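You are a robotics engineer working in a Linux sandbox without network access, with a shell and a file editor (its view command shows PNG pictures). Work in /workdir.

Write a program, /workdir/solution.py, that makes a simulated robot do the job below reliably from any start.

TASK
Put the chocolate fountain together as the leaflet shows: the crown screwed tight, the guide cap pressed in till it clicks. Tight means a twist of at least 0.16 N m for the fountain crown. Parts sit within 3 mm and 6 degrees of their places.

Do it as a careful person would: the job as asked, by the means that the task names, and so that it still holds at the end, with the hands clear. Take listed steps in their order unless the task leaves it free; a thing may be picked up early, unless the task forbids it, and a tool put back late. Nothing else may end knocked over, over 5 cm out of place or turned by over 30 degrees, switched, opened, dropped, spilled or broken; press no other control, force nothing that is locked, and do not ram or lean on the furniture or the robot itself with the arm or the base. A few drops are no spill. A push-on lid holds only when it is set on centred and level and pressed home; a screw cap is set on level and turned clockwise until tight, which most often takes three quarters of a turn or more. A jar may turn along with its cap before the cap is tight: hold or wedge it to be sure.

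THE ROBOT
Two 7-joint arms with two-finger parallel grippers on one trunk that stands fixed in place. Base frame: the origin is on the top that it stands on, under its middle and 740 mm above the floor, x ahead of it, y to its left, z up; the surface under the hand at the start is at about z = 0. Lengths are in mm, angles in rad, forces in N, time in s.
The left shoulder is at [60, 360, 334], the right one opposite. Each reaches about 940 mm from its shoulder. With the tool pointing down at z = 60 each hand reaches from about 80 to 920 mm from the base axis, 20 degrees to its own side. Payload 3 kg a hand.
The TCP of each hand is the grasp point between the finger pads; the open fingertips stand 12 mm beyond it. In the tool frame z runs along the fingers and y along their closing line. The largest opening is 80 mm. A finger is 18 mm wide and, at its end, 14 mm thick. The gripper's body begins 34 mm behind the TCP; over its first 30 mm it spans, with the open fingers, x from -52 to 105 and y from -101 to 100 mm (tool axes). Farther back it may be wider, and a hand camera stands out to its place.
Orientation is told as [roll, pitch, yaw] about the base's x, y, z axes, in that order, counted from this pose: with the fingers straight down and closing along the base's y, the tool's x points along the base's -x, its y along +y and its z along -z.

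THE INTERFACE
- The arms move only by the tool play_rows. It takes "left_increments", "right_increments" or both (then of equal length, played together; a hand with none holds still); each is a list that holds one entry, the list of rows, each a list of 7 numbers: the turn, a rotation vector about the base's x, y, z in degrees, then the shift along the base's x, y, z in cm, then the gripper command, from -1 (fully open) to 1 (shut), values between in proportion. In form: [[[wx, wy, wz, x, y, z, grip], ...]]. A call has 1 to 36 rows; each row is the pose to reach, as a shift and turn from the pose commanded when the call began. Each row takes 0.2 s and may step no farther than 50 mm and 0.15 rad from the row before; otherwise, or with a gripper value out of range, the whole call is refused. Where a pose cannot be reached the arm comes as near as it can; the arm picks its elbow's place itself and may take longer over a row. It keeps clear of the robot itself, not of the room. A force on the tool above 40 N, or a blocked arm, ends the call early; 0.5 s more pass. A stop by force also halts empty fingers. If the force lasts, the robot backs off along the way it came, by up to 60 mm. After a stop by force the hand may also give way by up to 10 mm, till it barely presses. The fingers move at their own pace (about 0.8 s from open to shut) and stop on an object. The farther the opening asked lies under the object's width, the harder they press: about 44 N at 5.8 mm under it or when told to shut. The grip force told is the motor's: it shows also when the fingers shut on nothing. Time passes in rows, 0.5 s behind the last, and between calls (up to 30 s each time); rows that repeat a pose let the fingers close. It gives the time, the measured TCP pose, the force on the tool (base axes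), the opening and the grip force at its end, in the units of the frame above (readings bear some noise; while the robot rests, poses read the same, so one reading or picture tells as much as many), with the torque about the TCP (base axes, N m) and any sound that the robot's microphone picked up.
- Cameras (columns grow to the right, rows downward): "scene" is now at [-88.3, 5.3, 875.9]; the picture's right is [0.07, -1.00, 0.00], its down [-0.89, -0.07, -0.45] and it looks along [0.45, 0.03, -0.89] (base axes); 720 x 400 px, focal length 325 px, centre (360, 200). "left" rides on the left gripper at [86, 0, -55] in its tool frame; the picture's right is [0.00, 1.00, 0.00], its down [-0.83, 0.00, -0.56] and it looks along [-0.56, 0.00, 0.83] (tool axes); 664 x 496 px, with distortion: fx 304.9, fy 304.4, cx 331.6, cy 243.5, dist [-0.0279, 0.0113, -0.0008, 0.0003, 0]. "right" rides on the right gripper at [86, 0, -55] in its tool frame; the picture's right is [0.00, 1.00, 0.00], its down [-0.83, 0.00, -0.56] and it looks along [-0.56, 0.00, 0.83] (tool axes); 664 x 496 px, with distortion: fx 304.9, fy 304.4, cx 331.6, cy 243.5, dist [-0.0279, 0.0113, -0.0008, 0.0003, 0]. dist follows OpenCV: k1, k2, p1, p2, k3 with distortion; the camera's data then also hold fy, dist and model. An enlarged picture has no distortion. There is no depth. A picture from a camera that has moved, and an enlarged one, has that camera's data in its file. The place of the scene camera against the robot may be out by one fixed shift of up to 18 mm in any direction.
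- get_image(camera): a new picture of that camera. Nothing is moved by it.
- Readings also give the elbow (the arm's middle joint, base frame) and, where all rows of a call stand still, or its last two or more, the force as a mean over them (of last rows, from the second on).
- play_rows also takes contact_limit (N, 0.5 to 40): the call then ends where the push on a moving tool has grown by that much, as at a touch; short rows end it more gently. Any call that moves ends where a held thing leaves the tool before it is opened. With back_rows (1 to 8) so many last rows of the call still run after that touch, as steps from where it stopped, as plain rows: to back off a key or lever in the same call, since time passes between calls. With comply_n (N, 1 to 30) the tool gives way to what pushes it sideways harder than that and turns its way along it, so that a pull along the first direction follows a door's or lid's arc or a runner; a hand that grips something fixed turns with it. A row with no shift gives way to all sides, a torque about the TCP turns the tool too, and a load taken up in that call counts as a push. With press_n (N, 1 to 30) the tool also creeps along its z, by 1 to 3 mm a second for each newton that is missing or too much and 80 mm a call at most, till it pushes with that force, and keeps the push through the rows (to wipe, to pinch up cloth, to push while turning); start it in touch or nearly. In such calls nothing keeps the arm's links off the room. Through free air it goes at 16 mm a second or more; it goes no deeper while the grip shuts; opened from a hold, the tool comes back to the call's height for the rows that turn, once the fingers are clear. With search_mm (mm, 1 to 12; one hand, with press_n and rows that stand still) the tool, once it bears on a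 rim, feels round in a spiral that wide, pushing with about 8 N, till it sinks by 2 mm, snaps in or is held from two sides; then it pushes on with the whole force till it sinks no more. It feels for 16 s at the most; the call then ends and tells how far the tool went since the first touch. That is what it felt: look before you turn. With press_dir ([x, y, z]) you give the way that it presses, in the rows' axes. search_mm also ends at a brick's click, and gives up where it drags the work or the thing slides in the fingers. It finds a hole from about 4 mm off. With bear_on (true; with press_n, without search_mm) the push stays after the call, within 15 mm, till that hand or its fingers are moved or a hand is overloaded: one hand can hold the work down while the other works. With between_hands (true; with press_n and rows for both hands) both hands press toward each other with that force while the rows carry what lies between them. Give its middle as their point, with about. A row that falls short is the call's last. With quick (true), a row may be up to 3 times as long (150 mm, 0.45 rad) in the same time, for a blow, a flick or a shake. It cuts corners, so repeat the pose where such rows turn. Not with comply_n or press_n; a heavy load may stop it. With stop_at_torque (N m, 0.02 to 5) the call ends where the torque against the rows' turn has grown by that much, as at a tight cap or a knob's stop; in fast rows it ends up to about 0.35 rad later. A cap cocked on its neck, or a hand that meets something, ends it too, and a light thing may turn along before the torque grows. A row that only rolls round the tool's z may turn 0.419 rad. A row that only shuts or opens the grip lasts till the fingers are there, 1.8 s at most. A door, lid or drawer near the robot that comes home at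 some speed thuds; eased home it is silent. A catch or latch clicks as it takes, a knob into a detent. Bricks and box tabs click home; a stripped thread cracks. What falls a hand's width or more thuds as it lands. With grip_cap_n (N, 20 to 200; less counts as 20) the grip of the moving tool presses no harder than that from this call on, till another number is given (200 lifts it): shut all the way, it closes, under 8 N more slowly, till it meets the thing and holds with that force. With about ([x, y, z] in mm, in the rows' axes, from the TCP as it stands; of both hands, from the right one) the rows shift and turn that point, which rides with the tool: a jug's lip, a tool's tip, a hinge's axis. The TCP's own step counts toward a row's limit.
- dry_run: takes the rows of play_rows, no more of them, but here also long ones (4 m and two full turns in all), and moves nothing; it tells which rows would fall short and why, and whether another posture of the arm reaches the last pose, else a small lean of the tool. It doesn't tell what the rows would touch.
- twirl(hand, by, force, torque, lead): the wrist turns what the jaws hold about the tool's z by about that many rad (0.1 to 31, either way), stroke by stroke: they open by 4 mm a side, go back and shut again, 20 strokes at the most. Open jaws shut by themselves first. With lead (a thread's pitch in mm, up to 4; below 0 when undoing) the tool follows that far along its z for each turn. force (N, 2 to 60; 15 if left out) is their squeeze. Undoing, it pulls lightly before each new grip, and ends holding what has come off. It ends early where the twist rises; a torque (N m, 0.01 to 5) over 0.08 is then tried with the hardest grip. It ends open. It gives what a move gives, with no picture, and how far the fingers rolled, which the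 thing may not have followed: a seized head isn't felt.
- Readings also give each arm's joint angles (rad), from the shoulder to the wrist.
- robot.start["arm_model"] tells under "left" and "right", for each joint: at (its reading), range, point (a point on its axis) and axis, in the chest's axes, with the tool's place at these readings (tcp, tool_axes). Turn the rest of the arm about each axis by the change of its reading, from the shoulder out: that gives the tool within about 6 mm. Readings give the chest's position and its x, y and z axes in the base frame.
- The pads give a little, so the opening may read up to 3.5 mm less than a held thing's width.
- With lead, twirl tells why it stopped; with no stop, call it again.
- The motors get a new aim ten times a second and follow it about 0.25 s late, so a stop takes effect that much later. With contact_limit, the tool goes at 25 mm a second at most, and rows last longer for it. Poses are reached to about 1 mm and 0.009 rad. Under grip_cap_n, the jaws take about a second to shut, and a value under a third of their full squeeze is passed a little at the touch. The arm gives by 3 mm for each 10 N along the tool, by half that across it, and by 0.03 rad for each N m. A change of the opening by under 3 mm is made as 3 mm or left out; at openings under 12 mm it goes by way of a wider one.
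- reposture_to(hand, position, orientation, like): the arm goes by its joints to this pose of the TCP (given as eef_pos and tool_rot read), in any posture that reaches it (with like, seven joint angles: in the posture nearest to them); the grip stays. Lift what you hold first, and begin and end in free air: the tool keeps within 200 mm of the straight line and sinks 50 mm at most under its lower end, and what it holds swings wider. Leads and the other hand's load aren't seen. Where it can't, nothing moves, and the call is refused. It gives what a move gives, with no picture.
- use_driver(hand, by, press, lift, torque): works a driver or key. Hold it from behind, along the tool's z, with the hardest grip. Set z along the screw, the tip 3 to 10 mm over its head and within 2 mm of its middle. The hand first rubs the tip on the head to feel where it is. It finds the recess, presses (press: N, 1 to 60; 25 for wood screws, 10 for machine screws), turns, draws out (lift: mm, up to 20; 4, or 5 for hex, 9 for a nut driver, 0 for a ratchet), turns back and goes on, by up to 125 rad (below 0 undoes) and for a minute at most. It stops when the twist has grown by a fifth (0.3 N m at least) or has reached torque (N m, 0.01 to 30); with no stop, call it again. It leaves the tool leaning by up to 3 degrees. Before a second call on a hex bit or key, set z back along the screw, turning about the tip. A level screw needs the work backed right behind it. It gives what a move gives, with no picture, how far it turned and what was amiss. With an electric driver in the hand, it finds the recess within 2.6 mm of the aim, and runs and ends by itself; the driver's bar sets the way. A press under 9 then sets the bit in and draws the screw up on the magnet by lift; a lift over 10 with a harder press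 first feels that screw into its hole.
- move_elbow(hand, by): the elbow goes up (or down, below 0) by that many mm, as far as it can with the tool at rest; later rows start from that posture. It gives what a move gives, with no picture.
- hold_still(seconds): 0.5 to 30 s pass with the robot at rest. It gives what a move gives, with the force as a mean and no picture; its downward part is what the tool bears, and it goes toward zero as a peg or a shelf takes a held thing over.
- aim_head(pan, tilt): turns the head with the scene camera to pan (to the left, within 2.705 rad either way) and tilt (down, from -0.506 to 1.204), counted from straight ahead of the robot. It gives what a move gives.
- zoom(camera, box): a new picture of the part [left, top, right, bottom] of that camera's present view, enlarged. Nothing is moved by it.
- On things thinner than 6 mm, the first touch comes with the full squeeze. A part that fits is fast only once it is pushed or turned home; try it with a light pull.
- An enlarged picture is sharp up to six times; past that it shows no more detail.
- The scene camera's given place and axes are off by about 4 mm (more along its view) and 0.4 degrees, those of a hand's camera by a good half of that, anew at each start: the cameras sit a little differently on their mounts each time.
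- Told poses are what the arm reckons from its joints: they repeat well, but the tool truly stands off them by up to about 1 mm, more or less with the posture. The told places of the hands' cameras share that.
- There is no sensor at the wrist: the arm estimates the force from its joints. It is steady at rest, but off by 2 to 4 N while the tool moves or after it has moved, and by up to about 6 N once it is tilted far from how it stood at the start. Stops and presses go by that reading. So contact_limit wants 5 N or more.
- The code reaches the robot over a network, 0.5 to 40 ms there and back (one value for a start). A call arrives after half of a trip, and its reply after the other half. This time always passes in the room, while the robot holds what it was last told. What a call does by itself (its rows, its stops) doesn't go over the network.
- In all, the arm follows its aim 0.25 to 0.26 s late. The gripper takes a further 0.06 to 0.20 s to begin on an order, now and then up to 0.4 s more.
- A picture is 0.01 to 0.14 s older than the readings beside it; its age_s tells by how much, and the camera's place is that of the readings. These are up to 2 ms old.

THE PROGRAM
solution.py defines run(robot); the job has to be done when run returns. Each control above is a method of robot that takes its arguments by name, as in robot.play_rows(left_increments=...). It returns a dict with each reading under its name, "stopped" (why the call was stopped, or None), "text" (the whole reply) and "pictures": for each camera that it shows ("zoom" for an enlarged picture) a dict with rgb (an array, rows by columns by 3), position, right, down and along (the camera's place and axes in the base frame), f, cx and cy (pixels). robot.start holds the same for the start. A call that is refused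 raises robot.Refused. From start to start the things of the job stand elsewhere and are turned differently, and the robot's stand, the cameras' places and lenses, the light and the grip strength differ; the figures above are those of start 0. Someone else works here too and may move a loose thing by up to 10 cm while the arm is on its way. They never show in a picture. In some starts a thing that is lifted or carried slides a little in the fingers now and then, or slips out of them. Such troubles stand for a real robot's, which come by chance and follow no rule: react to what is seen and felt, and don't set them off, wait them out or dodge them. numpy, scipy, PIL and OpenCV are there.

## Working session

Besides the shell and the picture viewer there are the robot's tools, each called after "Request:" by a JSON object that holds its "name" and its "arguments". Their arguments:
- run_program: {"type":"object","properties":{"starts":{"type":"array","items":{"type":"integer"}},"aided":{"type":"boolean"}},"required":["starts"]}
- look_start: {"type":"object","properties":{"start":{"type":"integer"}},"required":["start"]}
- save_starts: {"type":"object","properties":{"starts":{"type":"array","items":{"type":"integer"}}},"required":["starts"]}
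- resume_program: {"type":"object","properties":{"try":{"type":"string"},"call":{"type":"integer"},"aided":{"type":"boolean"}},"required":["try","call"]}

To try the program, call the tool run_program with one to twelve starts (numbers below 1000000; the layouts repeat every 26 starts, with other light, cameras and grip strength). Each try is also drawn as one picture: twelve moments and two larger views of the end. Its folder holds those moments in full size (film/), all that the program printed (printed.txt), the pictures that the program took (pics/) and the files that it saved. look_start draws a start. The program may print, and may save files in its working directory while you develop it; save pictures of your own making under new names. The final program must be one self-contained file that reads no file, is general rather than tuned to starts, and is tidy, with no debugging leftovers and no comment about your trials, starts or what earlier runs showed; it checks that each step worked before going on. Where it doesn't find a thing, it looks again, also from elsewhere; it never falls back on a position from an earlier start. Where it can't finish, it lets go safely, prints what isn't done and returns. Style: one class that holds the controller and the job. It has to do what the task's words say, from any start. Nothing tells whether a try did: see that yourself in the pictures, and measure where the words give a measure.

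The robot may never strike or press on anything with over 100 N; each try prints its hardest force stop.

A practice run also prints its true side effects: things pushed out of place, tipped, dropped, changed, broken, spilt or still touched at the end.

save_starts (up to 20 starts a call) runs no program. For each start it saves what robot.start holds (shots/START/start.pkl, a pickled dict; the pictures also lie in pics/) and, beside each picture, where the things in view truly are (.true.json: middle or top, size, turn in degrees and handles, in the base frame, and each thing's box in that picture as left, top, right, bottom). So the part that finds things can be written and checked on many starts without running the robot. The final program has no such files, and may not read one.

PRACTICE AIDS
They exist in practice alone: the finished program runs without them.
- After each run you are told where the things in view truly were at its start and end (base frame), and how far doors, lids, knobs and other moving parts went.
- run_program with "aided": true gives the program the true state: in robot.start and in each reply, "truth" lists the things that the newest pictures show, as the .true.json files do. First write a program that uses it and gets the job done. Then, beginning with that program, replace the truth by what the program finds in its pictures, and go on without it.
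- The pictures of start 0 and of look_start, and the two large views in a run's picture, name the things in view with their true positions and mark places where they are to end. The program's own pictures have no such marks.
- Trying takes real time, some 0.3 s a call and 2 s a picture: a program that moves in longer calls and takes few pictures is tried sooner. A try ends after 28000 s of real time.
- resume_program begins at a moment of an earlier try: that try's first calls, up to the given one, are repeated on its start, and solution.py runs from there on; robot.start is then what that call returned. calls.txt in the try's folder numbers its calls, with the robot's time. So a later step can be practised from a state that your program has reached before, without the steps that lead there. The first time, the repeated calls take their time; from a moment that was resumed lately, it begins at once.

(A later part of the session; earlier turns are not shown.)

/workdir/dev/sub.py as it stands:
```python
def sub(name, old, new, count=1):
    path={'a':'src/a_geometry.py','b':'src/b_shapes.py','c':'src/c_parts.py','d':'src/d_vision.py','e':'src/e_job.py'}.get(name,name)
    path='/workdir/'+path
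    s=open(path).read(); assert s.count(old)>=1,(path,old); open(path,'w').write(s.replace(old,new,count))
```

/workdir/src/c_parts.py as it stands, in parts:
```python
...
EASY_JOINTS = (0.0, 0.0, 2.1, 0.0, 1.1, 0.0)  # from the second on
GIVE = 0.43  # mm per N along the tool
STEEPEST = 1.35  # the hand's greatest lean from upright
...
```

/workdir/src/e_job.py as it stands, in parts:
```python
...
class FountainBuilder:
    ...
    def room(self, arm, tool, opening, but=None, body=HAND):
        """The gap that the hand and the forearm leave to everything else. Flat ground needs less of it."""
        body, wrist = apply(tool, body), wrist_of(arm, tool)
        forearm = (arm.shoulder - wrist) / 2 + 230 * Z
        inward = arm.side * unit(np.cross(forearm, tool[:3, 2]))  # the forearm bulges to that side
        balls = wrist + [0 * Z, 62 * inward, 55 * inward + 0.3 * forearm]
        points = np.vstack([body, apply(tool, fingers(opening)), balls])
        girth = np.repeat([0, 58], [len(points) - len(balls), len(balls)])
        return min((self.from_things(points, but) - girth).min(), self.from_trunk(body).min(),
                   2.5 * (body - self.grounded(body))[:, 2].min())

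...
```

Request:
{"name": "run_program", "arguments": {"starts": [110,118,116,106], "aided": true}}

```text
start 110: the program ran to its end; ended at 605 s after 368 calls; force stops 0; side effects: none; picture: runs/034_start110/film.png
truly, at the start (base frame, mm): fountain base middle [504.0, -28.0, 55.0], turned 89.0 degrees; drive coupling middle [621.0, -73.0, 25.0], turned -68.0 degrees; white auger middle [441.0, -228.0, 77.0], turned 89.0 degrees; riser tube middle [498.0, -213.0, 86.0], turned -97.0 degrees; large tier middle [453.0, 329.0, 30.0], turned 13.0 degrees; black spacer middle [384.0, -28.0, 22.0], turned -80.0 degrees; middle tier middle [441.0, 137.0, 30.0], turned 89.0 degrees; black spacer middle [592.0, -380.0, 22.0], turned 70.0 degrees; small tier middle [646.0, 188.0, 30.0], turned -89.0 degrees; fountain crown middle [556.0, 173.0, 25.0], turned -28.0 degrees; guide cap middle [559.0, 316.0, 27.0], turned 89.0 degrees; fountain board middle [514.0, -29.0, 12.0], turned 89.0 degrees
truly, at the end (base frame, mm): fountain base middle [504.0, -29.0, 55.0], turned 89.0 degrees; drive coupling middle [504.0, -29.0, 97.0], turned -90.0 degrees; large tier middle [503.0, -28.0, 116.0], turned 168.0 degrees; black spacer middle [504.0, -29.0, 182.0], turned -118.0 degrees; middle tier middle [503.0, -29.0, 154.0], turned 71.0 degrees; small tier middle [504.0, -29.0, 192.0], turned -90.0 degrees; fountain crown middle [503.0, -29.0, 224.0], turned 143.0 degrees; guide cap middle [503.0, -29.0, 237.0], turned 51.0 degrees
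!! set aside #41 drive coupling lean 0.50
!! set aside #193 spacer lean 0.50
The fountain is together: the crown is tight and the cap has clicked.
END #368 t605 real 3210

start 118: the program ran to its end; ended at 612 s after 357 calls; force stops 0; side effects: none; picture: runs/034_start118/film.png
truly, at the start (base frame, mm): fountain base middle [400.0, -18.0, 55.0], turned 45.0 degrees; drive coupling middle [351.0, -131.0, 25.0], turned 43.0 degrees; white auger middle [216.0, -117.0, 77.0], turned 45.0 degrees; riser tube middle [74.0, -170.0, 86.0], turned 21.0 degrees; large tier middle [603.0, 308.0, 30.0], turned -27.0 degrees; black spacer middle [288.0, -336.0, 22.0], turned 119.0 degrees; middle tier middle [470.0, 145.0, 30.0], turned 45.0 degrees; black spacer middle [202.0, -349.0, 22.0], turned 149.0 degrees; small tier middle [593.0, -41.0, 30.0], turned -147.0 degrees; fountain crown middle [633.0, 124.0, 25.0], turned 45.0 degrees; guide cap middle [573.0, 74.0, 27.0], turned 25.0 degrees; fountain board middle [407.0, -25.0, 12.0], turned 45.0 degrees
truly, at the end (base frame, mm): fountain base middle [400.0, -18.0, 55.0], turned 45.0 degrees; large tier middle [400.0, -17.0, 116.0], turned -71.0 degrees; middle tier middle [400.0, -18.0, 154.0], turned 144.0 degrees; black spacer middle [400.0, -18.0, 182.0], turned 53.0 degrees; small tier middle [400.0, -18.0, 192.0], turned 82.0 degrees; fountain crown middle [400.0, -18.0, 224.0], turned 24.0 degrees; guide cap middle [400.0, -18.0, 237.0], turned 8.0 degrees
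!! set aside #37 drive coupling lean 0.50
Trying again: the left hand did not get there (out of reach).
The fountain is together: the crown is tight and the cap has clicked.
END #357 t612 real 3275

start 116: the program ran to its end; ended at 637 s after 346 calls; force stops 0; side effects: none; picture: runs/034_start116/film.png
truly, at the start (base frame, mm): fountain base middle [507.0, -9.0, 55.0], turned -94.0 degrees; drive coupling middle [637.0, 24.0, 25.0], turned 29.0 degrees; white auger middle [431.0, -226.0, 77.0], turned 90.0 degrees; riser tube middle [455.0, -384.0, 86.0], turned 141.0 degrees; large tier middle [413.0, 309.0, 30.0], turned 91.0 degrees; black spacer middle [379.0, -390.0, 22.0], turned 163.0 degrees; middle tier middle [428.0, 139.0, 30.0], turned 90.0 degrees; black spacer middle [543.0, -393.0, 22.0], turned -131.0 degrees; small tier middle [586.0, -174.0, 30.0], turned 48.0 degrees; fountain crown middle [548.0, 223.0, 25.0], turned -78.0 degrees; guide cap middle [568.0, 343.0, 27.0], turned 25.0 degrees; fountain board middle [502.0, -26.0, 12.0], turned 90.0 degrees
truly, at the end (base frame, mm): fountain base middle [507.0, -9.0, 55.0], turned -94.0 degrees; drive coupling middle [508.0, -8.0, 97.0], turned -3.0 degrees; large tier middle [507.0, -8.0, 116.0], turned -37.0 degrees; middle tier middle [508.0, -9.0, 154.0], turned -23.0 degrees; black spacer middle [508.0, -8.0, 182.0], turned 176.0 degrees; small tier middle [508.0, -9.0, 192.0], turned -34.0 degrees; fountain crown middle [507.0, -9.0, 224.0], turned 78.0 degrees; guide cap middle [507.0, -9.0, 237.0], turned -15.0 degrees
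!! #204 stopped in row 8 (left hand): the held thing left the tool; the commanded pose is now the measured one
Trying again: the crown slipped out.
!! examine False at [388 120 36] -> #212 t408 crown [385.5 100.2 17.0] tilt 62.7 yaw 0.2 m[0.35]  ERR [-199.1 -87.8 -11.1] tilt 79.0
!! examine True at [573 189 33] -> #216 t430 crown [565.1 178.8 31.5] tilt 79.0 yaw -29.5 m[0.82]  ERR [-0.5 1.2 0.0] tilt 79.0
!! examine True at [573 189 34] -> #225 t452 crown [565.2 178.6 31.7] tilt 79.0 yaw -29.5 m[0.86]  ERR [-0.5 1.0 0.1] tilt 79.0
!! set aside #232 crown lean 0.50
The fountain is together: the crown is tight and the cap has clicked.
END #346 t637 real 3095

start 106: the program ran to its end; ended at 552 s after 332 calls; force stops 0; side effects: none; picture: runs/034_start106/film.png
truly, at the start (base frame, mm): fountain base middle [448.0, -23.0, 55.0], turned 87.0 degrees; drive coupling middle [639.0, -58.0, 25.0], turned -56.0 degrees; white auger middle [435.0, -230.0, 77.0], turned 90.0 degrees; riser tube middle [379.0, -304.0, 86.0], turned 107.0 degrees; large tier middle [413.0, 276.0, 30.0], turned 15.0 degrees; black spacer middle [588.0, -384.0, 22.0], turned 113.0 degrees; middle tier middle [440.0, 129.0, 30.0], turned 4.0 degrees; black spacer middle [453.0, -156.0, 22.0], turned -81.0 degrees; small tier middle [641.0, 59.0, 30.0], turned 64.0 degrees; fountain crown middle [560.0, 235.0, 25.0], turned 90.0 degrees; guide cap middle [572.0, 305.0, 27.0], turned -92.0 degrees; fountain board middle [505.0, -30.0, 12.0], turned 90.0 degrees
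truly, at the end (base frame, mm): fountain base middle [448.0, -23.0, 55.0], turned 87.0 degrees; drive coupling middle [448.0, -23.0, 97.0], turned -92.0 degrees; large tier middle [448.0, -23.0, 116.0], turned -53.0 degrees; middle tier middle [448.0, -23.0, 154.0], turned 91.0 degrees; black spacer middle [448.0, -23.0, 182.0], turned 89.0 degrees; small tier middle [448.0, -23.0, 192.0], turned -153.0 degrees; fountain crown middle [448.0, -23.0, 224.0], turned 23.0 degrees; guide cap middle [448.0, -23.0, 237.0], turned -130.0 degrees
!! #77 stopped in row 6 (left hand): the held thing left the tool; the commanded pose is now the measured one
Trying again: the riser tube slipped out.
!! #129 stopped in row 6 (right hand): the held thing left the tool; the commanded pose is now the measured one
Trying again: the spacer slipped out.
The fountain is together: the crown is tight and the cap has clicked.
END #332 t552 real 3010
```

```bash
cd /workdir; for r in runs/034_start{110,118,116,106}; do echo == $r; grep -E "wring|rel yaw|stop_at|heard|seat|REPOST|LOW|SHORT|COAX" $r/log.txt | cut -c1-215 | awk '/seat .*crown/{f=1} f||/REPOST|LOW|SHORT|COAX/' | grep -v "^release"; done
```

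```text
== runs/034_start110
seat 5.5 #282 t470 crown [502.3 -29.8 216.5] tilt 0.1 yaw -25.3 m[0.88]  ERR [-0.7 -0.8 -0.5] tilt 0.0
   crown rel yaw 26
   wring [230.5 36.0 11.0] {} -> [230.2 4.9]
   wring [230.2 36.0 11.0] {} -> [228.3 4.9]
   wring [228.3 36.0 11.0] {} -> [227.3 4.9]
   wring [227.3 36.0 11.0] {} -> [225.5 4.9]
   wring [225.5 36.0 11.0] {} -> [226.8 4.9]
   wring [226.8 36.0 11.0] {} -> [226.0 4.9]
   wring [226.0 36.0 30.0 1.5] {} -> [225.5 1.5]
   #333 {'press_n': 30, 'stop_at_torque': 0.256} pos [503.8, -30.5, 249.5] F [-0.3, -0.6, 2.4] T [0.09, -0.04, 0.2] gap 35.6 stopped in row 2 (left hand): the torque grew by the amount asked; the commanded pose is n
   wring [225.5 36.0 30.0 1.5] {'stop_at_torque': 0.256} -> [225.5 0.1]
seat -0.4 #337 t560 crown [502.7 -29.5 210.6] tilt 0.0 yaw -25.3 m[0.85]  ERR [-0.2 -0.5 -0.4] tilt 0.0
   crown rel yaw 27
seat 0.5 #358 t588 cap [502.7 -29.9 223.7] tilt 0.0 yaw -38.9 m[0.84]  ERR [-0.3 -0.9 -0.8] tilt 0.0
   #364 {'press_n': 30} pos [504.1, -30.9, 264.6] F [-4.5, 2.9, 29.7] T [0.27, 0.27, 0.04] gap 0.0  ['heard: snap']
seat -0.8 #367 t600 cap [503.1 -29.9 222.4] tilt 0.1 yaw -38.9 m[0.86]  ERR [0.1 -0.9 -0.1] tilt 0.0
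== runs/034_start118
   REPOSTURE #49 right [-1.508, -0.098, 0.007, 2.126, 0.0, 1.114, 0.01]
   REPOSTURE #180 left [-0.71, -0.101, 0.01, 2.131, -0.002, 1.107, 0.017]
   LOW ELBOW #192 left [274.9, 117.8, 378.9] [251.3, -348.0, 74.6]
   SHORT #196 ['left hand out of reach, approached as far as the arm can: row 7 (row 7: the arm would meet the other arm; short by 11.0 mm and 0.122 rad)']
   SHORT #198 ['left hand out of reach, approached as far as the arm can: row 11 (row 11: the arm would meet the other arm; short by 12.0 mm and 0.0 rad)']
   REPOSTURE #201 left [-0.688, -0.103, -0.012, 2.133, 0.0, 1.11, 0.024]
seat 6.5 #280 t490 crown [400.7 -18.7 217.5] tilt 0.4 yaw -29.5 m[0.94]  ERR [1.7 -1.6 0.5] tilt 0.0
   crown rel yaw 329
   wring [231.5 36.0 11.0] {} -> [231.0 4.9]
   wring [231.0 36.0 11.0] {} -> [228.9 4.9]
   wring [228.9 36.0 11.0] {} -> [227.7 4.9]
   wring [227.7 36.0 11.0] {} -> [225.3 4.9]
   wring [225.3 36.0 11.0] {} -> [225.2 4.9]
   wring [225.2 36.0 30.0 1.5] {} -> [224.9 1.5]
   #322 {'press_n': 30, 'stop_at_torque': 0.256} pos [401.1, -18.7, 249.2] F [0.2, -0.5, 4.7] T [-0.06, 0.18, -0.12] gap 35.7 stopped in row 3 (left hand): the torque grew by the amount asked; the commanded pose is 
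   wring [224.9 36.0 30.0 1.5] {'stop_at_torque': 0.256} -> [225.2 0.2]
seat 0.4 #326 t566 crown [401.6 -18.8 211.4] tilt 0.3 yaw -29.5 m[0.91]  ERR [1.6 -1.8 0.4] tilt 0.0
   crown rel yaw 319
seat 1.0 #347 t593 cap [401.9 -18.8 224.2] tilt 0.1 yaw -16.3 m[0.93]  ERR [1.9 -1.8 -0.3] tilt 0.0
   #353 {'press_n': 30} pos [403.4, -19.9, 264.1] F [-4.7, 0.4, 29.2] T [0.23, 0.05, 0.09] gap 0.0  ['heard: snap']
seat -0.5 #356 t606 cap [401.6 -18.7 222.7] tilt 0.1 yaw -16.3 m[0.94]  ERR [1.6 -0.7 0.2] tilt 0.0
== runs/034_start116
   REPOSTURE #63 right [-0.684, -0.098, -0.016, 2.128, 0.0, 1.114, 0.012]
seat 5.6 #261 t508 crown [506.8 -8.0 216.6] tilt 0.2 yaw -87.2 m[0.89]  ERR [-0.2 1.0 -0.4] tilt 0.0
   crown rel yaw 1
   wring [230.6 36.0 11.0] {} -> [229.3 4.9]
   wring [229.3 36.0 11.0] {} -> [228.0 4.9]
   wring [228.0 36.0 11.0] {} -> [226.1 4.9]
   wring [226.1 36.0 11.0] {} -> [224.9 4.9]
   wring [224.9 36.0 11.0] {} -> [225.1 4.9]
   wring [225.1 36.0 30.0 1.5] {} -> [224.6 1.5]
   wring [224.6 36.0 30.0 1.5] {'stop_at_torque': 0.256} -> [224.9 1.5]
   #312 {'press_n': 30, 'stop_at_torque': 0.256} pos [506.6, -7.7, 248.9] F [-0.6, -0.1, 1.6] T [-0.02, 0.05, -0.14] gap 35.7 stopped in row 4 (left hand): the torque grew by the amount asked; the commanded pose is 
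   wring [224.9 36.0 30.0 1.5] {'stop_at_torque': 0.256} -> [224.9 0.8]
seat -0.4 #316 t595 crown [506.9 -7.4 210.6] tilt 0.2 yaw -87.2 m[0.86]  ERR [-0.2 0.5 -0.4] tilt 0.0
   crown rel yaw 1
seat 0.6 #337 t622 cap [507.4 -7.7 223.8] tilt 0.1 yaw -40.7 m[0.92]  ERR [-0.6 1.2 -0.7] tilt 0.0
   #342 {'press_n': 18} pos [507.9, -8.9, 264.0] F [-2.8, 1.9, 18.6] T [0.21, 0.13, -0.18] gap 0.0  ['heard: snap']
seat -0.9 #345 t632 cap [507.5 -7.7 222.3] tilt 0.2 yaw -40.7 m[0.93]  ERR [0.5 1.2 -0.2] tilt 0.0
== runs/034_start106
seat 5.6 #253 t431 crown [446.6 -23.3 216.6] tilt 0.0 yaw -37.1 m[0.89]  ERR [-1.4 -0.3 -0.4] tilt 0.0
   crown rel yaw 300
   wring [230.6 36.0 11.0] {} -> [230.4 4.9]
   wring [230.4 36.0 11.0] {} -> [228.3 4.9]
   wring [228.3 36.0 11.0] {} -> [226.8 4.9]
   wring [226.8 36.0 11.0] {} -> [224.9 4.9]
   wring [224.9 36.0 11.0] {} -> [226.0 4.9]
   wring [226.0 36.0 30.0 1.5] {} -> [224.7 1.5]
   #298 {'press_n': 30, 'stop_at_torque': 0.256} pos [446.1, -23.3, 249.1] F [-0.2, 1.9, 3.8] T [-0.2, -0.08, -0.04] gap 35.8 stopped in row 3 (left hand): the torque grew by the amount asked; the commanded pose is 
   wring [224.7 36.0 30.0 1.5] {'stop_at_torque': 0.256} -> [225.1 0.6]
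seat -0.4 #302 t509 crown [446.5 -23.5 210.6] tilt 0.1 yaw -37.1 m[0.87]  ERR [-1.4 -0.6 -0.4] tilt 0.0
   crown rel yaw 299
seat 0.4 #322 t535 cap [447.2 -24.0 223.6] tilt 0.1 yaw -38.3 m[0.88]  ERR [-0.8 -1.0 -0.9] tilt 0.0
   #328 {'press_n': 30} pos [447.8, -25.3, 264.1] F [-3.7, 4.8, 31.2] T [-0.16, 0.16, -0.17] gap 0.0  ['heard: snap']
seat -1.1 #331 t547 cap [446.9 -23.7 222.1] tilt 0.1 yaw -38.3 m[0.91]  ERR [-1.0 -0.7 -0.4] tilt 0.0
```

```bash
cd /workdir; for r in runs/030_start* runs/032_start67; do echo == $r $(grep -E "rel yaw" $r/log.txt | awk '{print $4}' | tr '\n' ' '); done; ls runs | grep "^02[5-9]"; cat runs/026*/log.txt | grep -v "^   #" | head -40 | cut -c1-200
```

```text
== runs/030_start46 259 258
== runs/030_start52 141 126
== runs/030_start57 221 221
== runs/030_start61 221 224
== runs/030_start66
== runs/030_start67 80 92
== runs/030_start69 218 218
== runs/030_start71 115 115
== runs/032_start67 68 68
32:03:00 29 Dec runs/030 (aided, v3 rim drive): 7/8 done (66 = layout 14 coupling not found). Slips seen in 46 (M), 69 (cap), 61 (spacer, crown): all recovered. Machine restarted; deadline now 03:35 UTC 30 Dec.
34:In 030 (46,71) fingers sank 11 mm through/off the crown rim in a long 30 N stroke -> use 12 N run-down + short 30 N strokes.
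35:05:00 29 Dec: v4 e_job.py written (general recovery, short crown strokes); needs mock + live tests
025_start20
026_start20
027_start0
028_start14
029_start20cat: 'runs/026*/log.txt': No such file or directory
```

```bash
cd /workdir; sed -n '/REPOSTURE #180/,/REPOSTURE #201/p' runs/034_start118/log.txt | cut -c1-220 | grep -v "reaches"| head -30;  sed -n '/crown slipped/,/set aside/p' runs/034_start116/log.txt | cut -c1-220 | grep -v "reaches"| head -30; grep -h -A6 "tube slipped\|spacer slipped" runs/034_start106/log.txt | cut -c1-200; grep -h "left the tool" runs/034_start*/log.txt | grep pos | cut -c1-100
```

```text
   REPOSTURE #180 left [-0.71, -0.101, 0.01, 2.131, -0.002, 1.107, 0.017]
stock #182 foun[401 -20] spac[201 -350] smal[593 -44] crow[635 120] cap[575 70] real 1489
   LOW ELBOW #192 left [274.9, 117.8, 378.9] [251.3, -348.0, 74.6]
inspect #193 t345 spacer [212.8 -349.6 10.2] tilt 31.8 yaw -4.7 m[0.39]  ERR [-41.9 -21.3 -3.3] tilt 0.0
   SHORT #196 ['left hand out of reach, approached as far as the arm can: row 7 (row 7: the arm would meet the other arm; short by 11.0 mm and 0.122 rad)']
Trying again: the left hand did not get there (out of reach).
   SHORT #198 ['left hand out of reach, approached as far as the arm can: row 11 (row 11: the arm would meet the other arm; short by 12.0 mm and 0.0 rad)']
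   REPOSTURE #201 left [-0.688, -0.103, -0.012, 2.133, 0.0, 1.11, 0.024]
Trying again: the crown slipped out.
stock #208 foun[507 -8] crow[555 139]? cap[570 347] real 1635
   rummage crown 1475 q 0.67 [388 120 36] tilt 55
!! examine False at [388 120 36] -> #212 t408 crown [385.5 100.2 17.0] tilt 62.7 yaw 0.2 m[0.35]  ERR [-199.1 -87.8 -11.1] tilt 79.0
   rummage crown 1475 q 0.65 [573 189 33] tilt 79
!! examine True at [573 189 33] -> #216 t430 crown [565.1 178.8 31.5] tilt 79.0 yaw -29.5 m[0.82]  ERR [-0.5 1.2 0.0] tilt 79.0
inspect #221 t445 crown [565.7 178.4 31.3] tilt 79.2 yaw -29.8 m[0.92]  ERR [0.0 0.9 -0.3] tilt 79.0
!! examine True at [573 189 34] -> #225 t452 crown [565.2 178.6 31.7] tilt 79.0 yaw -29.5 m[0.86]  ERR [-0.5 1.0 0.1] tilt 79.0
grasp left cost 7.8 tool tilt 0.89 roll 1.8 lean 0.50 room 25 strain 0.4 elbow [252.0, 400.9, 594.9] q [-0.5 0.4 0.8 2.2 -0.5 0.7 -1.3]
!! set aside #232 crown lean 0.50
Trying again: the riser tube slipped out.
stock #81 foun[447 -23] tube[376 -305] larg[409 270] spac[590 -387] midd[438 127] spac[453 -156] smal[640 59] crow[561 238] cap[573 310] real 716
inspect #83 t163 tube [376.5 -304.7 11.9] tilt 0.0 yaw -0.0 m[0.94]  ERR [-1.5 0.3 -0.1] tilt 0.0
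grasp left cost 0.6 tool tilt 0.00 roll 0.8 lean 0.00 room 45 strain 0.0 elbow [210.1, 132.2, 513.0] q [0.9 0.7 0.3 1.3 -0.2 1.1 0.1]
top #89 t173 base [446.4 -23.7 12.0] tilt 0.0 yaw -2.3 m[0.71]  ERR [-1.6 -0.7 -0.0] tilt 0.0 TOP [] yaw 0.7
hold #90 t173 tube [407.0 -59.2 240.0] tilt 0.2 yaw 16.0 m[0.95]  ERR [-1.2 -0.4 -0.0] tilt 0.0
    in hand [-0.5 -1.0 128.0] was [-0.5 -0.4 127.2] axis [-0.0 -0.0] gap 29.4
--
Trying again: the spacer slipped out.
stock #133 foun[447 -24] spac[584 -293] midd[439 128] spac[451 -157] smal[640 59] crow[559 234] cap[572 305] real 1055
inspect #135 t246 spacer [583.5 -291.0 11.9] tilt 0.0 yaw -0.0 m[0.91]  ERR [0.5 0.0 -0.1] tilt 0.0
grasp right cost 0.0 tool tilt 0.00 roll 0.8 lean 0.00 room 89 strain 0.0 elbow [262.9, -376.9, 588.7] q [-0.2 0.4 0.3 2.3 -0.3 0.5 0.2]
top #141 t255 base [446.9 -22.9 12.0] tilt 0.0 yaw -4.5 m[0.77]  ERR [-1.1 0.1 0.0] tilt 0.0 TOP ['[-1.1 0.1]'] yaw -1.5
hold #142 t255 spacer [482.2 -54.3 239.9] tilt 0.3 yaw 40.5 m[0.94]  ERR [-0.8 0.8 -0.1] tilt 0.0
    in hand [-0.3 0.7 18.9] was [-0.1 -0.0 19.0] axis [-0.4 0.2] gap 37.1
!! #77 stopped in row 6 (left hand): the held thing left the tool; the commanded pose is now the mea
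   #77 {} pos [377.4, -304.5, 179.9] F [0.7, 1.5, 0.6] T [-0.21, 0.05, -0.07] gap 0.0 stopped in row
!! #129 stopped in row 6 (right hand): the held thing left the tool; the commanded pose is now the m
   #129 {} pos [568.7, -232.0, 80.2] F [1.2, 0.8, -0.9] T [-0.09, 0.15, 0.05] gap 0.0 stopped in row
!! #204 stopped in row 8 (left hand): the held thing left the tool; the commanded pose is now the me
   #204 {} pos [555.1, 138.3, 234.1] F [-1.9, -0.6, -0.2] T [0.2, -0.18, -0.04] gap 17.3 stopped in 
```

```bash
cd /workdir; cut -c1-230 runs/026_start20/printed.txt | head -40; echo; cut -c1-230 runs/029_start20/printed.txt | head -40
```

```text
   #9 {'press_n': 8} pos [494.6, -30.0, 227.8] F [-0.1, 0.7, 6.3] T [-0.26, 0.03, 0.07] gap 40.0  []
spun #10 [494.6 -30.0 227.8] F [-0.1 0.7 6.3] T [-0.26 0.03 0.07] gap 40.0 tu[495 -30 146] y-118 t0 sm[495 -29 192] y152 t0 cr[495 -30 228] y-140 t0 rel 338
  eased by 2.6 in 1
open #14 [494.8 -28.6 230.4] F [-1.6 2.3 -0.3] T [-0.08 -0.44 0.09] gap 62.9 tu[495 -30 146] y-117 t0 sm[496 -29 192] y152 t0 cr[495 -30 228] y-140 t0 rel 337
   #20 {'press_n': 8} pos [494.5, -29.9, 253.7] F [-1.9, 2.5, 7.1] T [0.09, -0.05, 0.13] gap 35.9  []
   #21 {'press_n': 8} pos [495.0, -30.6, 252.1] F [0.0, 0.6, 7.0] T [-0.03, -0.26, 0.03] gap 36.2  []
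spun 8 #22 [495.0 -30.6 252.1] F [0.0 0.6 7.0] T [-0.03 -0.26 0.03] gap 36.2 tu[495 -30 146] y-120 t0 sm[495 -30 192] y149 t0 cr[495 -30 227] y-59 t0 rel 61
lifted #24 [494.5 -29.4 255.4] F [0.7 1.1 -0.3] T [-0.08 -0.06 0.17] gap 35.9 tu[495 -31 146] y-120 t0 sm[495 -30 192] y150 t0 cr[495 -31 227] y-59 t0 rel 61
   twist -0.14 windup 0.0020 time 6.6
   #28 {'press_n': 8} pos [494.0, -29.9, 252.0] F [-1.4, 3.4, 8.2] T [-0.01, -0.03, 0.18] gap 36.2  []
   #29 {'press_n': 8} pos [494.6, -30.2, 250.6] F [0.0, 2.5, 8.4] T [-0.07, -0.27, 0.14] gap 35.9  []
spun 8 #30 [494.6 -30.2 250.6] F [0.0 2.5 8.4] T [-0.07 -0.27 0.14] gap 35.9 tu[495 -31 146] y-121 t0 sm[496 -30 192] y149 t0 cr[495 -31 225] y26 t0 rel 147
lifted #32 [494.2 -29.4 254.0] F [-0.3 1.7 1.4] T [-0.06 -0.13 0.04] gap 35.9 tu[495 -31 146] y-121 t0 sm[496 -30 192] y149 t0 cr[495 -31 225] y26 t0 rel 147
   twist 0.10 windup 0.0050 time 6.7
   #36 {'press_n': 8} pos [495.4, -28.8, 250.4] F [0.1, 2.8, 7.1] T [0.03, -0.02, 0.09] gap 36.2  []
   #37 {'press_n': 8} pos [494.4, -29.5, 249.3] F [-1.8, 2.1, 8.3] T [-0.15, -0.16, 0.03] gap 35.9  []
spun 8 #38 [494.4 -29.5 249.3] F [-1.8 2.1 8.3] T [-0.15 -0.16 0.03] gap 35.9 tu[496 -30 146] y-160 t0 sm[496 -30 192] y110 t0 cr[496 -30 224] y116 t0 rel 276
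lifted #40 [494.6 -28.9 252.5] F [0.1 2.2 -0.6] T [-0.06 -0.11 0.04] gap 35.9 tu[496 -30 146] y-160 t0 sm[496 -30 192] y110 t0 cr[496 -30 224] y116 t0 rel 276
   twist -0.01 windup 0.0020 time 6.7
   #44 {'press_n': 30} pos [496.0, -30.4, 249.2] F [-4.2, 5.9, 31.0] T [0.1, 0.07, 0.13] gap 36.5  []
   #45 {'press_n': 30} pos [495.4, -31.3, 249.9] F [-4.5, 4.7, 29.6] T [-0.13, 0.31, 0.16] gap 36.2  []
spun 30 #46 [495.4 -31.3 249.9] F [-4.5 4.7 29.6] T [-0.13 0.31 0.16] gap 36.2 tu[497 -32 147] y-42 t2 sm[498 -32 193] y-129 t2 cr[499 -33 224] y-147 t2 rel 255
lifted #48 [494.5 -28.9 252.4] F [-0.2 1.3 0.2] T [-0.05 -0.17 0.08] gap 35.9 tu[495 -30 146] y-42 t0 sm[496 -30 192] y-129 t0 cr[495 -30 224] y-147 t0 rel 255
   twist 0.08 windup 0.0000 time 6.7
   #52 {'press_n': 30} pos [495.7, -30.0, 249.2] F [-4.2, 6.6, 29.5] T [0.06, 0.25, 0.16] gap 36.2  []
   #53 {'press_n': 30} pos [494.9, -31.2, 249.6] F [-3.6, 4.8, 30.5] T [0.14, 0.05, 0.18] gap 36.2  []
spun 30 #54 [494.9 -31.2 249.6] F [-3.6 4.8 30.5] T [0.14 0.05 0.18] gap 36.2 tu[497 -31 146] y55 t1 sm[497 -32 193] y-27 t1 cr[497 -32 224] y-51 t1 rel 254
lifted #56 [494.0 -29.5 252.3] F [0.2 0.9 0.5] T [-0.07 -0.22 0.01] gap 35.9 tu[496 -30 146] y55 t0 sm[495 -30 192] y-27 t0 cr[496 -30 224] y-51 t0 rel 254
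   twist 0.17 windup -0.0050 time 6.6
   #60 {'press_n': 30} pos [495.1, -29.5, 249.2] F [-4.1, 5.0, 29.1] T [0.06, 0.2, 0.12] gap 36.7  []
   #61 {'press_n': 30} pos [495.3, -30.8, 249.1] F [-4.7, 3.0, 29.8] T [0.22, -0.2, 0.15] gap 36.5  []
spun 30 #62 [495.3 -30.8 249.1] F [-4.7 3.0 29.8] T [0.22 -0.20 0.15] gap 36.5 tu[496 -30 146] y135 t0 sm[496 -31 192] y58 t0 cr[496 -30 224] y29 t0 rel 254
lifted #64 [494.2 -29.1 252.1] F [0.3 0.9 0.0] T [-0.05 -0.13 0.03] gap 35.9 tu[496 -30 146] y135 t0 sm[496 -30 192] y58 t0 cr[496 -30 224] y29 t0 rel 254
   twist 0.12 windup -0.0030 time 6.7
   #68 {'press_n': 30} pos [496.1, -30.0, 249.2] F [-5.3, 5.7, 30.7] T [0.1, 0.16, 0.18] gap 35.1  []
   #69 {'press_n': 30} pos [496.0, -30.7, 249.2] F [-5.0, 3.5, 29.2] T [0.12, 0.14, 0.08] gap 36.5  []
spun 30 #70 [496.0 -30.7 249.2] F [-5.0 3.5 29.2] T [0.12 0.14 0.08] gap 36.5 tu[496 -31 146] y-145 t0 sm[497 -31 193] y144 t0 cr[497 -31 224] y110 t0 rel 255
lifted #72 [494.7 -28.9 251.7] F [0.1 0.8 1.1] T [-0.02 -0.06 0.03] gap 35.9 tu[496 -30 146] y-145 t0 sm[496 -30 192] y144 t0 cr[496 -30 224] y110 t0 rel 255
   twist 0.05 windup -0.0040 time 6.6
up #74 [494.7 -28.6 281.8] F [0.1 2.7 0.5] T [-0.24 -0.03 0.05] gap 35.9 tu[496 -30 146] y-145 t0 sm[496 -30 192] y144 t0 cr[496 -30 224] y110 t0 rel 255

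   #6 {'press_n': 8} pos [494.8, -29.3, 255.1] F [-1.5, 2.3, 8.8] T [-0.03, -0.04, 0.1] gap 36.2  []
   #7 {'press_n': 8} pos [494.7, -29.9, 253.9] F [0.5, -0.6, 7.9] T [-0.27, 0.01, 0.22] gap 36.5  []
spun 8 #8 [494.7 -29.9 253.9] F [0.5 -0.6 7.9] T [-0.27 0.01 0.22] gap 36.5 tu[495 -30 146] y-117 t0 sm[495 -29 193] y152 t0 cr[494 -29 228] y-137 t0 rel 340
   #13 {'press_n': 8} pos [496.1, -29.6, 253.8] F [-0.6, 2.1, 8.7] T [-0.08, -0.13, 0.07] gap 36.2  []
   #14 {'press_n': 8} pos [494.6, -30.4, 252.3] F [-0.4, 0.6, 6.3] T [-0.24, -0.22, -0.03] gap 36.2  []
spun 8 #15 [494.6 -30.4 252.3] F [-0.4 0.6 6.3] T [-0.24 -0.22 -0.03] gap 36.2 tu[495 -30 146] y-121 t0 sm[496 -29 192] y149 t0 cr[495 -29 227] y-53 t0 rel 68
   #20 {'press_n': 8} pos [495.2, -29.8, 252.2] F [-1.5, 2.0, 8.3] T [0.06, -0.15, 0.17] gap 36.2  []
   #21 {'press_n': 8} pos [495.1, -29.7, 250.4] F [0.1, 3.0, 8.8] T [-0.06, -0.04, 0.04] gap 36.2  []
spun 8 #22 [495.1 -29.7 250.4] F [0.1 3.0 8.8] T [-0.06 -0.04 0.04] gap 36.2 tu[496 -30 146] y-123 t0 sm[496 -30 192] y147 t0 cr[496 -30 225] y30 t0 rel 153
   #27 {'press_n': 30} pos [495.4, -30.0, 250.3] F [-3.9, 6.1, 30.4] T [-0.01, 0.32, -0.05] gap 36.7  []
   #28 {'press_n': 30} pos [495.2, -29.8, 250.2] F [-0.7, 3.9, 29.4] T [-0.17, 0.1, -0.03] gap 36.7  []
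   #29 {'press_n': 30} pos [494.8, -30.6, 249.0] F [-1.3, 3.1, 30.9] T [0.01, 0.06, 0.33] gap 36.7  []
spun 30 #30 [494.8 -30.6 249.0] F [-1.3 3.1 30.9] T [0.01 0.06 0.33] gap 36.7 tu[495 -30 146] y-154 t0 sm[496 -30 192] y117 t0 cr[495 -30 224] y109 t0 rel 263
   #36 {'press_n': 30} pos [495.5, -29.8, 249.0] F [-5.5, 6.3, 30.0] T [0.14, 0.14, 0.15] gap 36.2  []
   #37 {'press_n': 30} pos [495.1, -29.6, 249.0] F [-4.2, 5.7, 29.4] T [0.18, 0.01, 0.11] gap 36.2  []
   #38 {'press_n': 30, 'stop_at_torque': 0.16} pos [495.3, -29.6, 249.2] F [-0.5, 2.1, 1.9] T [-0.11, -0.22, 0.14] gap 36.2 stopped in row 2 (left hand): the torque grew by the amount asked; the commanded pose is now the measured 
CHECK 30 0.16 turned 0.03 T 0.13 0.11 0.14 stopped in row 2 (left hand): the torque grew by the amount asked; the commanded pose is now the measured one ['stopped in row 2 (left hand): the torque grew by the amount asked; the comm
   #43 {'press_n': 30} pos [495.8, -30.0, 249.1] F [-3.2, 4.7, 29.5] T [0.22, 0.23, 0.17] gap 36.2  []
   #44 {'press_n': 30} pos [495.1, -29.6, 248.9] F [1.0, 2.5, 28.4] T [0.2, 0.17, 0.23] gap 36.2  []
   #45 {'press_n': 30, 'stop_at_torque': 0.22} pos [495.5, -30.4, 249.5] F [0.4, 2.3, 3.0] T [-0.14, -0.01, 0.21] gap 36.2 stopped in row 4 (left hand): the torque grew by the amount asked; the commanded pose is now the measured o
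CHECK 30 0.22 turned 0.40 T 0.24 0.23 0.21 stopped in row 4 (left hand): the torque grew by the amount asked; the commanded pose is now the measured one ['stopped in row 4 (left hand): the torque grew by the amount asked; the comm
   #50 {'press_n': 30} pos [496.0, -30.6, 249.2] F [-4.8, 5.1, 29.0] T [0.08, 0.02, 0.13] gap 36.2  []
   #51 {'press_n': 30} pos [494.6, -29.6, 248.9] F [-2.1, 2.1, 29.6] T [0.04, 0.0, 0.15] gap 36.2  []
   #52 {'press_n': 30, 'stop_at_torque': 0.28} pos [494.5, -30.0, 249.2] F [0.0, 1.6, 4.5] T [-0.15, 0.09, 0.18] gap 36.2 stopped in row 2 (left hand): the torque grew by the amount asked; the commanded pose is now the measured on
CHECK 30 0.28 turned 0.14 T 0.07 0.15 0.18 stopped in row 2 (left hand): the torque grew by the amount asked; the commanded pose is now the measured one ['stopped in row 2 (left hand): the torque grew by the amount asked; the comm
   #57 {'press_n': 30} pos [496.0, -29.9, 249.3] F [-2.8, 6.7, 29.2] T [0.04, -0.11, 0.17] gap 36.2  []
   #58 {'press_n': 30} pos [495.5, -29.5, 249.2] F [-0.2, 6.0, 28.8] T [0.04, -0.13, 0.15] gap 36.2  []
   #59 {'press_n': 30, 'stop_at_torque': 0.34} pos [494.4, -30.5, 249.3] F [1.3, 0.7, 2.6] T [-0.04, 0.08, 0.21] gap 36.2 stopped in row 3 (left hand): the torque grew by the amount asked; the commanded pose is now the measured on
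CHECK 30 0.34 turned 0.26 T 0.16 0.15 0.21 stopped in row 3 (left hand): the torque grew by the amount asked; the commanded pose is now the measured one ['stopped in row 3 (left hand): the torque grew by the amount asked; the comm
   #64 {'press_n': 8} pos [495.0, -29.5, 249.2] F [-2.5, 1.9, 8.6] T [-0.02, -0.13, 0.15] gap 36.2  []
   #65 {'press_n': 8, 'stop_at_torque': 0.16} pos [494.7, -30.4, 249.4] F [-1.1, -0.6, 5.9] T [-0.11, -0.21, 0.12] gap 36.2  []
CHECK 8 0.16 turned 1.04 T 0.19 0.15 0.12 None []
   #70 {'press_n': 8} pos [494.7, -29.2, 249.3] F [-0.5, 1.9, 7.7] T [-0.03, -0.02, 0.2] gap 35.9  []
   #71 {'press_n': 8, 'stop_at_torque': 0.12} pos [495.4, -29.3, 249.2] F [-1.6, 2.1, 7.4] T [-0.06, -0.29, 0.21] gap 36.2  []
CHECK 8 0.12 turned 1.04 T 0.05 0.20 0.21 None []
up #74 [494.4 -28.9 282.8] F [0.0 1.6 1.2] T [-0.10 -0.12 -0.01] gap 36.2 tu[495 -30 146] y85 t0 sm[495 -30 192] y-3 t0 cr[495 -30 224] y-20 t0 rel 255
```

```bash
cd /workdir; python3 - <<'E'
exec(open('dev/sub.py').read())
sub('e','''        forearm = (arm.shoulder - wrist) / 2 + 230 * Z
''','''        half = (arm.shoulder - wrist) / 2
        forearm = half + np.sqrt(max(LINK ** 2 - half @ half, 0)) * Z
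''')
sub('e','[0 * Z, 62 * inward, 55 * inward + 0.3 * forearm]','[0 * Z, 62 * inward, 55 * inward + 0.3 * forearm, 0.3 * forearm, 0.55 * forearm]')
sub('c','GIVE = 0.43','LINK = 358  # about the length of the upper arm and of the forearm\nGIVE = 0.43')
E
awk 'length>120{print FILENAME": "FNR}' src/*; export OMP_NUM_THREADS=1; python3 dev/mock.py 0 1 2 3 4 5 6 7 8 9 10 11 12 > tmp/m1.txt 2>&1 &  python3 dev/mock.py 13 14 15 16 17 18 19 20 21 22 23 24 25 > tmp/m2.txt 2>&1; wait; cat tmp/m1.txt tmp/m2.txt | cut -c1-200
```

```text
0 t332 cpu5 dry2 R R R R R R R R R R | room 13 middle tier right [392, -38, 275] | strain 1.3 crown right [441, -29, 263] 
1 t362 cpu7 dry0 R R R L R R R R R L | room 13 middle tier right [488, -50, 275] | strain 1.5 riser tube right [386, -368, 149] 
2 t375 cpu6 dry0 R R L L R L R1!12 R L L | room 12 spacer right [453, -161, 31] | strain 1.3 crown left [448, -23, 263] 
3 t367 cpu9 dry9 R4 >[ 582 -297] R R R R R R R R R L | room 13 middle tier right [440, -23, 275] | strain 1.3 crown right [475, -59, 263] 
4 t358 cpu7 dry0 R R R L R R L L L L | room 13 middle tier right [453, -2, 275] | strain 1.3 crown left [495, -30, 263] 
5 t359 cpu7 dry0 R R R L L L R!13 L L L | room 13 middle tier left [539, -47, 275] | strain 1.3 crown left [501, -14, 263] 
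6 t399 cpu16 dry23 R5 >[ 624 -189]t0.1 R R1!13 R L R5!4 >[ 473 -374] R R R L L L | room 4 spacer right [381, -32, 30] | strain 1.3 crown left [504, -29, 263] 
7 t362 cpu7 dry0 R R R L R R R L L L | room 13 middle tier right [457, 2, 275] | strain 1.3 crown left [499, -25, 263] 
8 t355 cpu7 dry0 R R R L R R R R L L | room 13 middle tier right [437, -15, 275] | strain 1.3 crown left [474, -49, 263] 
9 t374 cpu6 dry2 R R R L R L R L L L | room 13 middle tier left [480, -21, 275] | strain 1.3 crown left [437, -47, 263] 
10 t358 cpu6 dry0 R R R L R R R R R L | room 13 middle tier right [432, 2, 275] | strain 1.5 riser tube right [378, -429, 156] 
11 t349 cpu6 dry0 R R R R R R R L L L | room 13 middle tier right [404, -61, 275] | strain 1.3 crown left [431, -103, 263] 
12 t377 cpu6 dry0 R1!13 R R L R L R R L L | room 13 drive coupling right [642, 25, 27] | strain 1.5 spacer right [379, -390, 71] 
13 t357 cpu8 dry0 R1 R R L R R R R L L | room 13 middle tier right [440, -72, 275] | strain 1.3 crown left [466, -115, 263] 
14 t388 cpu13 dry25 R5 >[ 375 -216]t0.1 R L L1 L L L L5 >[576 261] L L L L | room 13 middle tier left [363, 15, 275] | strain 2.3 drive coupling right [362, -237, 159] 
15 t405 cpu8 dry2 R R R L >[425 281] R R R R R R L >[505 225] R | room 13 middle tier right [655, -217, 272] | strain 1.3 riser tube right [389, -368, 159] 
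16 t357 cpu5 dry0 R R R L L L R L L L | room 13 middle tier left [527, 74, 275] | strain 1.3 crown left [493, 38, 263] 
17 t378 cpu8 dry17 R5 >[ 610 -177]t0.1 R R R R R1 L R L L L | room 13 middle tier left [525, 19, 275] | strain 1.6 riser tube right [384, -342, 140] 
18 t371 cpu6 dry0 L L R L L1 L R R R L | room 10 spacer left [483, -222, 73] | strain 1.3 crown right [457, -81, 263] 
19 t378 cpu6 dry0 R R R >[ 585 -154] L L R R R R L1 L | room 13 middle tier right [594, 157, 275] | strain 2.1 spacer right [363, -356, 71] 
20 t376 cpu12 dry21 R5 >[ 393 -334]t0.1 R R R L R R R L L L | room 13 middle tier right [453, -2, 275] | strain 1.5 drive coupling right [382, -360, 172] 
21 t331 cpu7 dry0 R R R R R R R R R R | room 11 spacer right [521, -273, 77] | strain 2.2 spacer right [521, -273, 71] 
22 t364 cpu8 dry0 R R R L L L R L1 L L | room 13 middle tier left [484, -89, 275] | strain 1.3 crown left [440, -112, 263] 
23 t361 cpu7 dry2 R R R L R R R R L L | room 13 middle tier right [483, -70, 275] | strain 1.3 crown left [441, -97, 263] 
24 t326 cpu6 dry0 R R R R R R R R R R | room 13 middle tier right [435, -43, 275] | strain 1.5 riser tube right [382, -408, 156] 
25 t358 cpu6 dry0 R R R R R L R R L L | room 13 middle tier left [534, -53, 275] | strain 1.3 crown left [495, -84, 263] 
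```

```bash
cd /workdir && cat dev/build.sh && wc -l src/*.py && ls runs | tail -20
```

```text
#!/bin/bash
cd /workdir
cat src/a_geometry.py src/b_shapes.py src/c_parts.py src/d_vision.py src/e_job.py > solution.py
for f in "$@"; do cat dev/$f.py >> solution.py; done
python3 -c "import ast;ast.parse(open('solution.py').read())" && wc -l solution.py
   75 src/a_geometry.py
  128 src/b_shapes.py
  138 src/c_parts.py
  273 src/d_vision.py
  762 src/e_job.py
 1376 total
030_start67
030_start69
030_start71
031_start78
031_start80
031_start81
031_start84
031_start90
031_start92
031_start95
031_start98
032_start52
032_start66
032_start67
032_start84
033_start84
034_start106
034_start110
034_start116
034_start118
```

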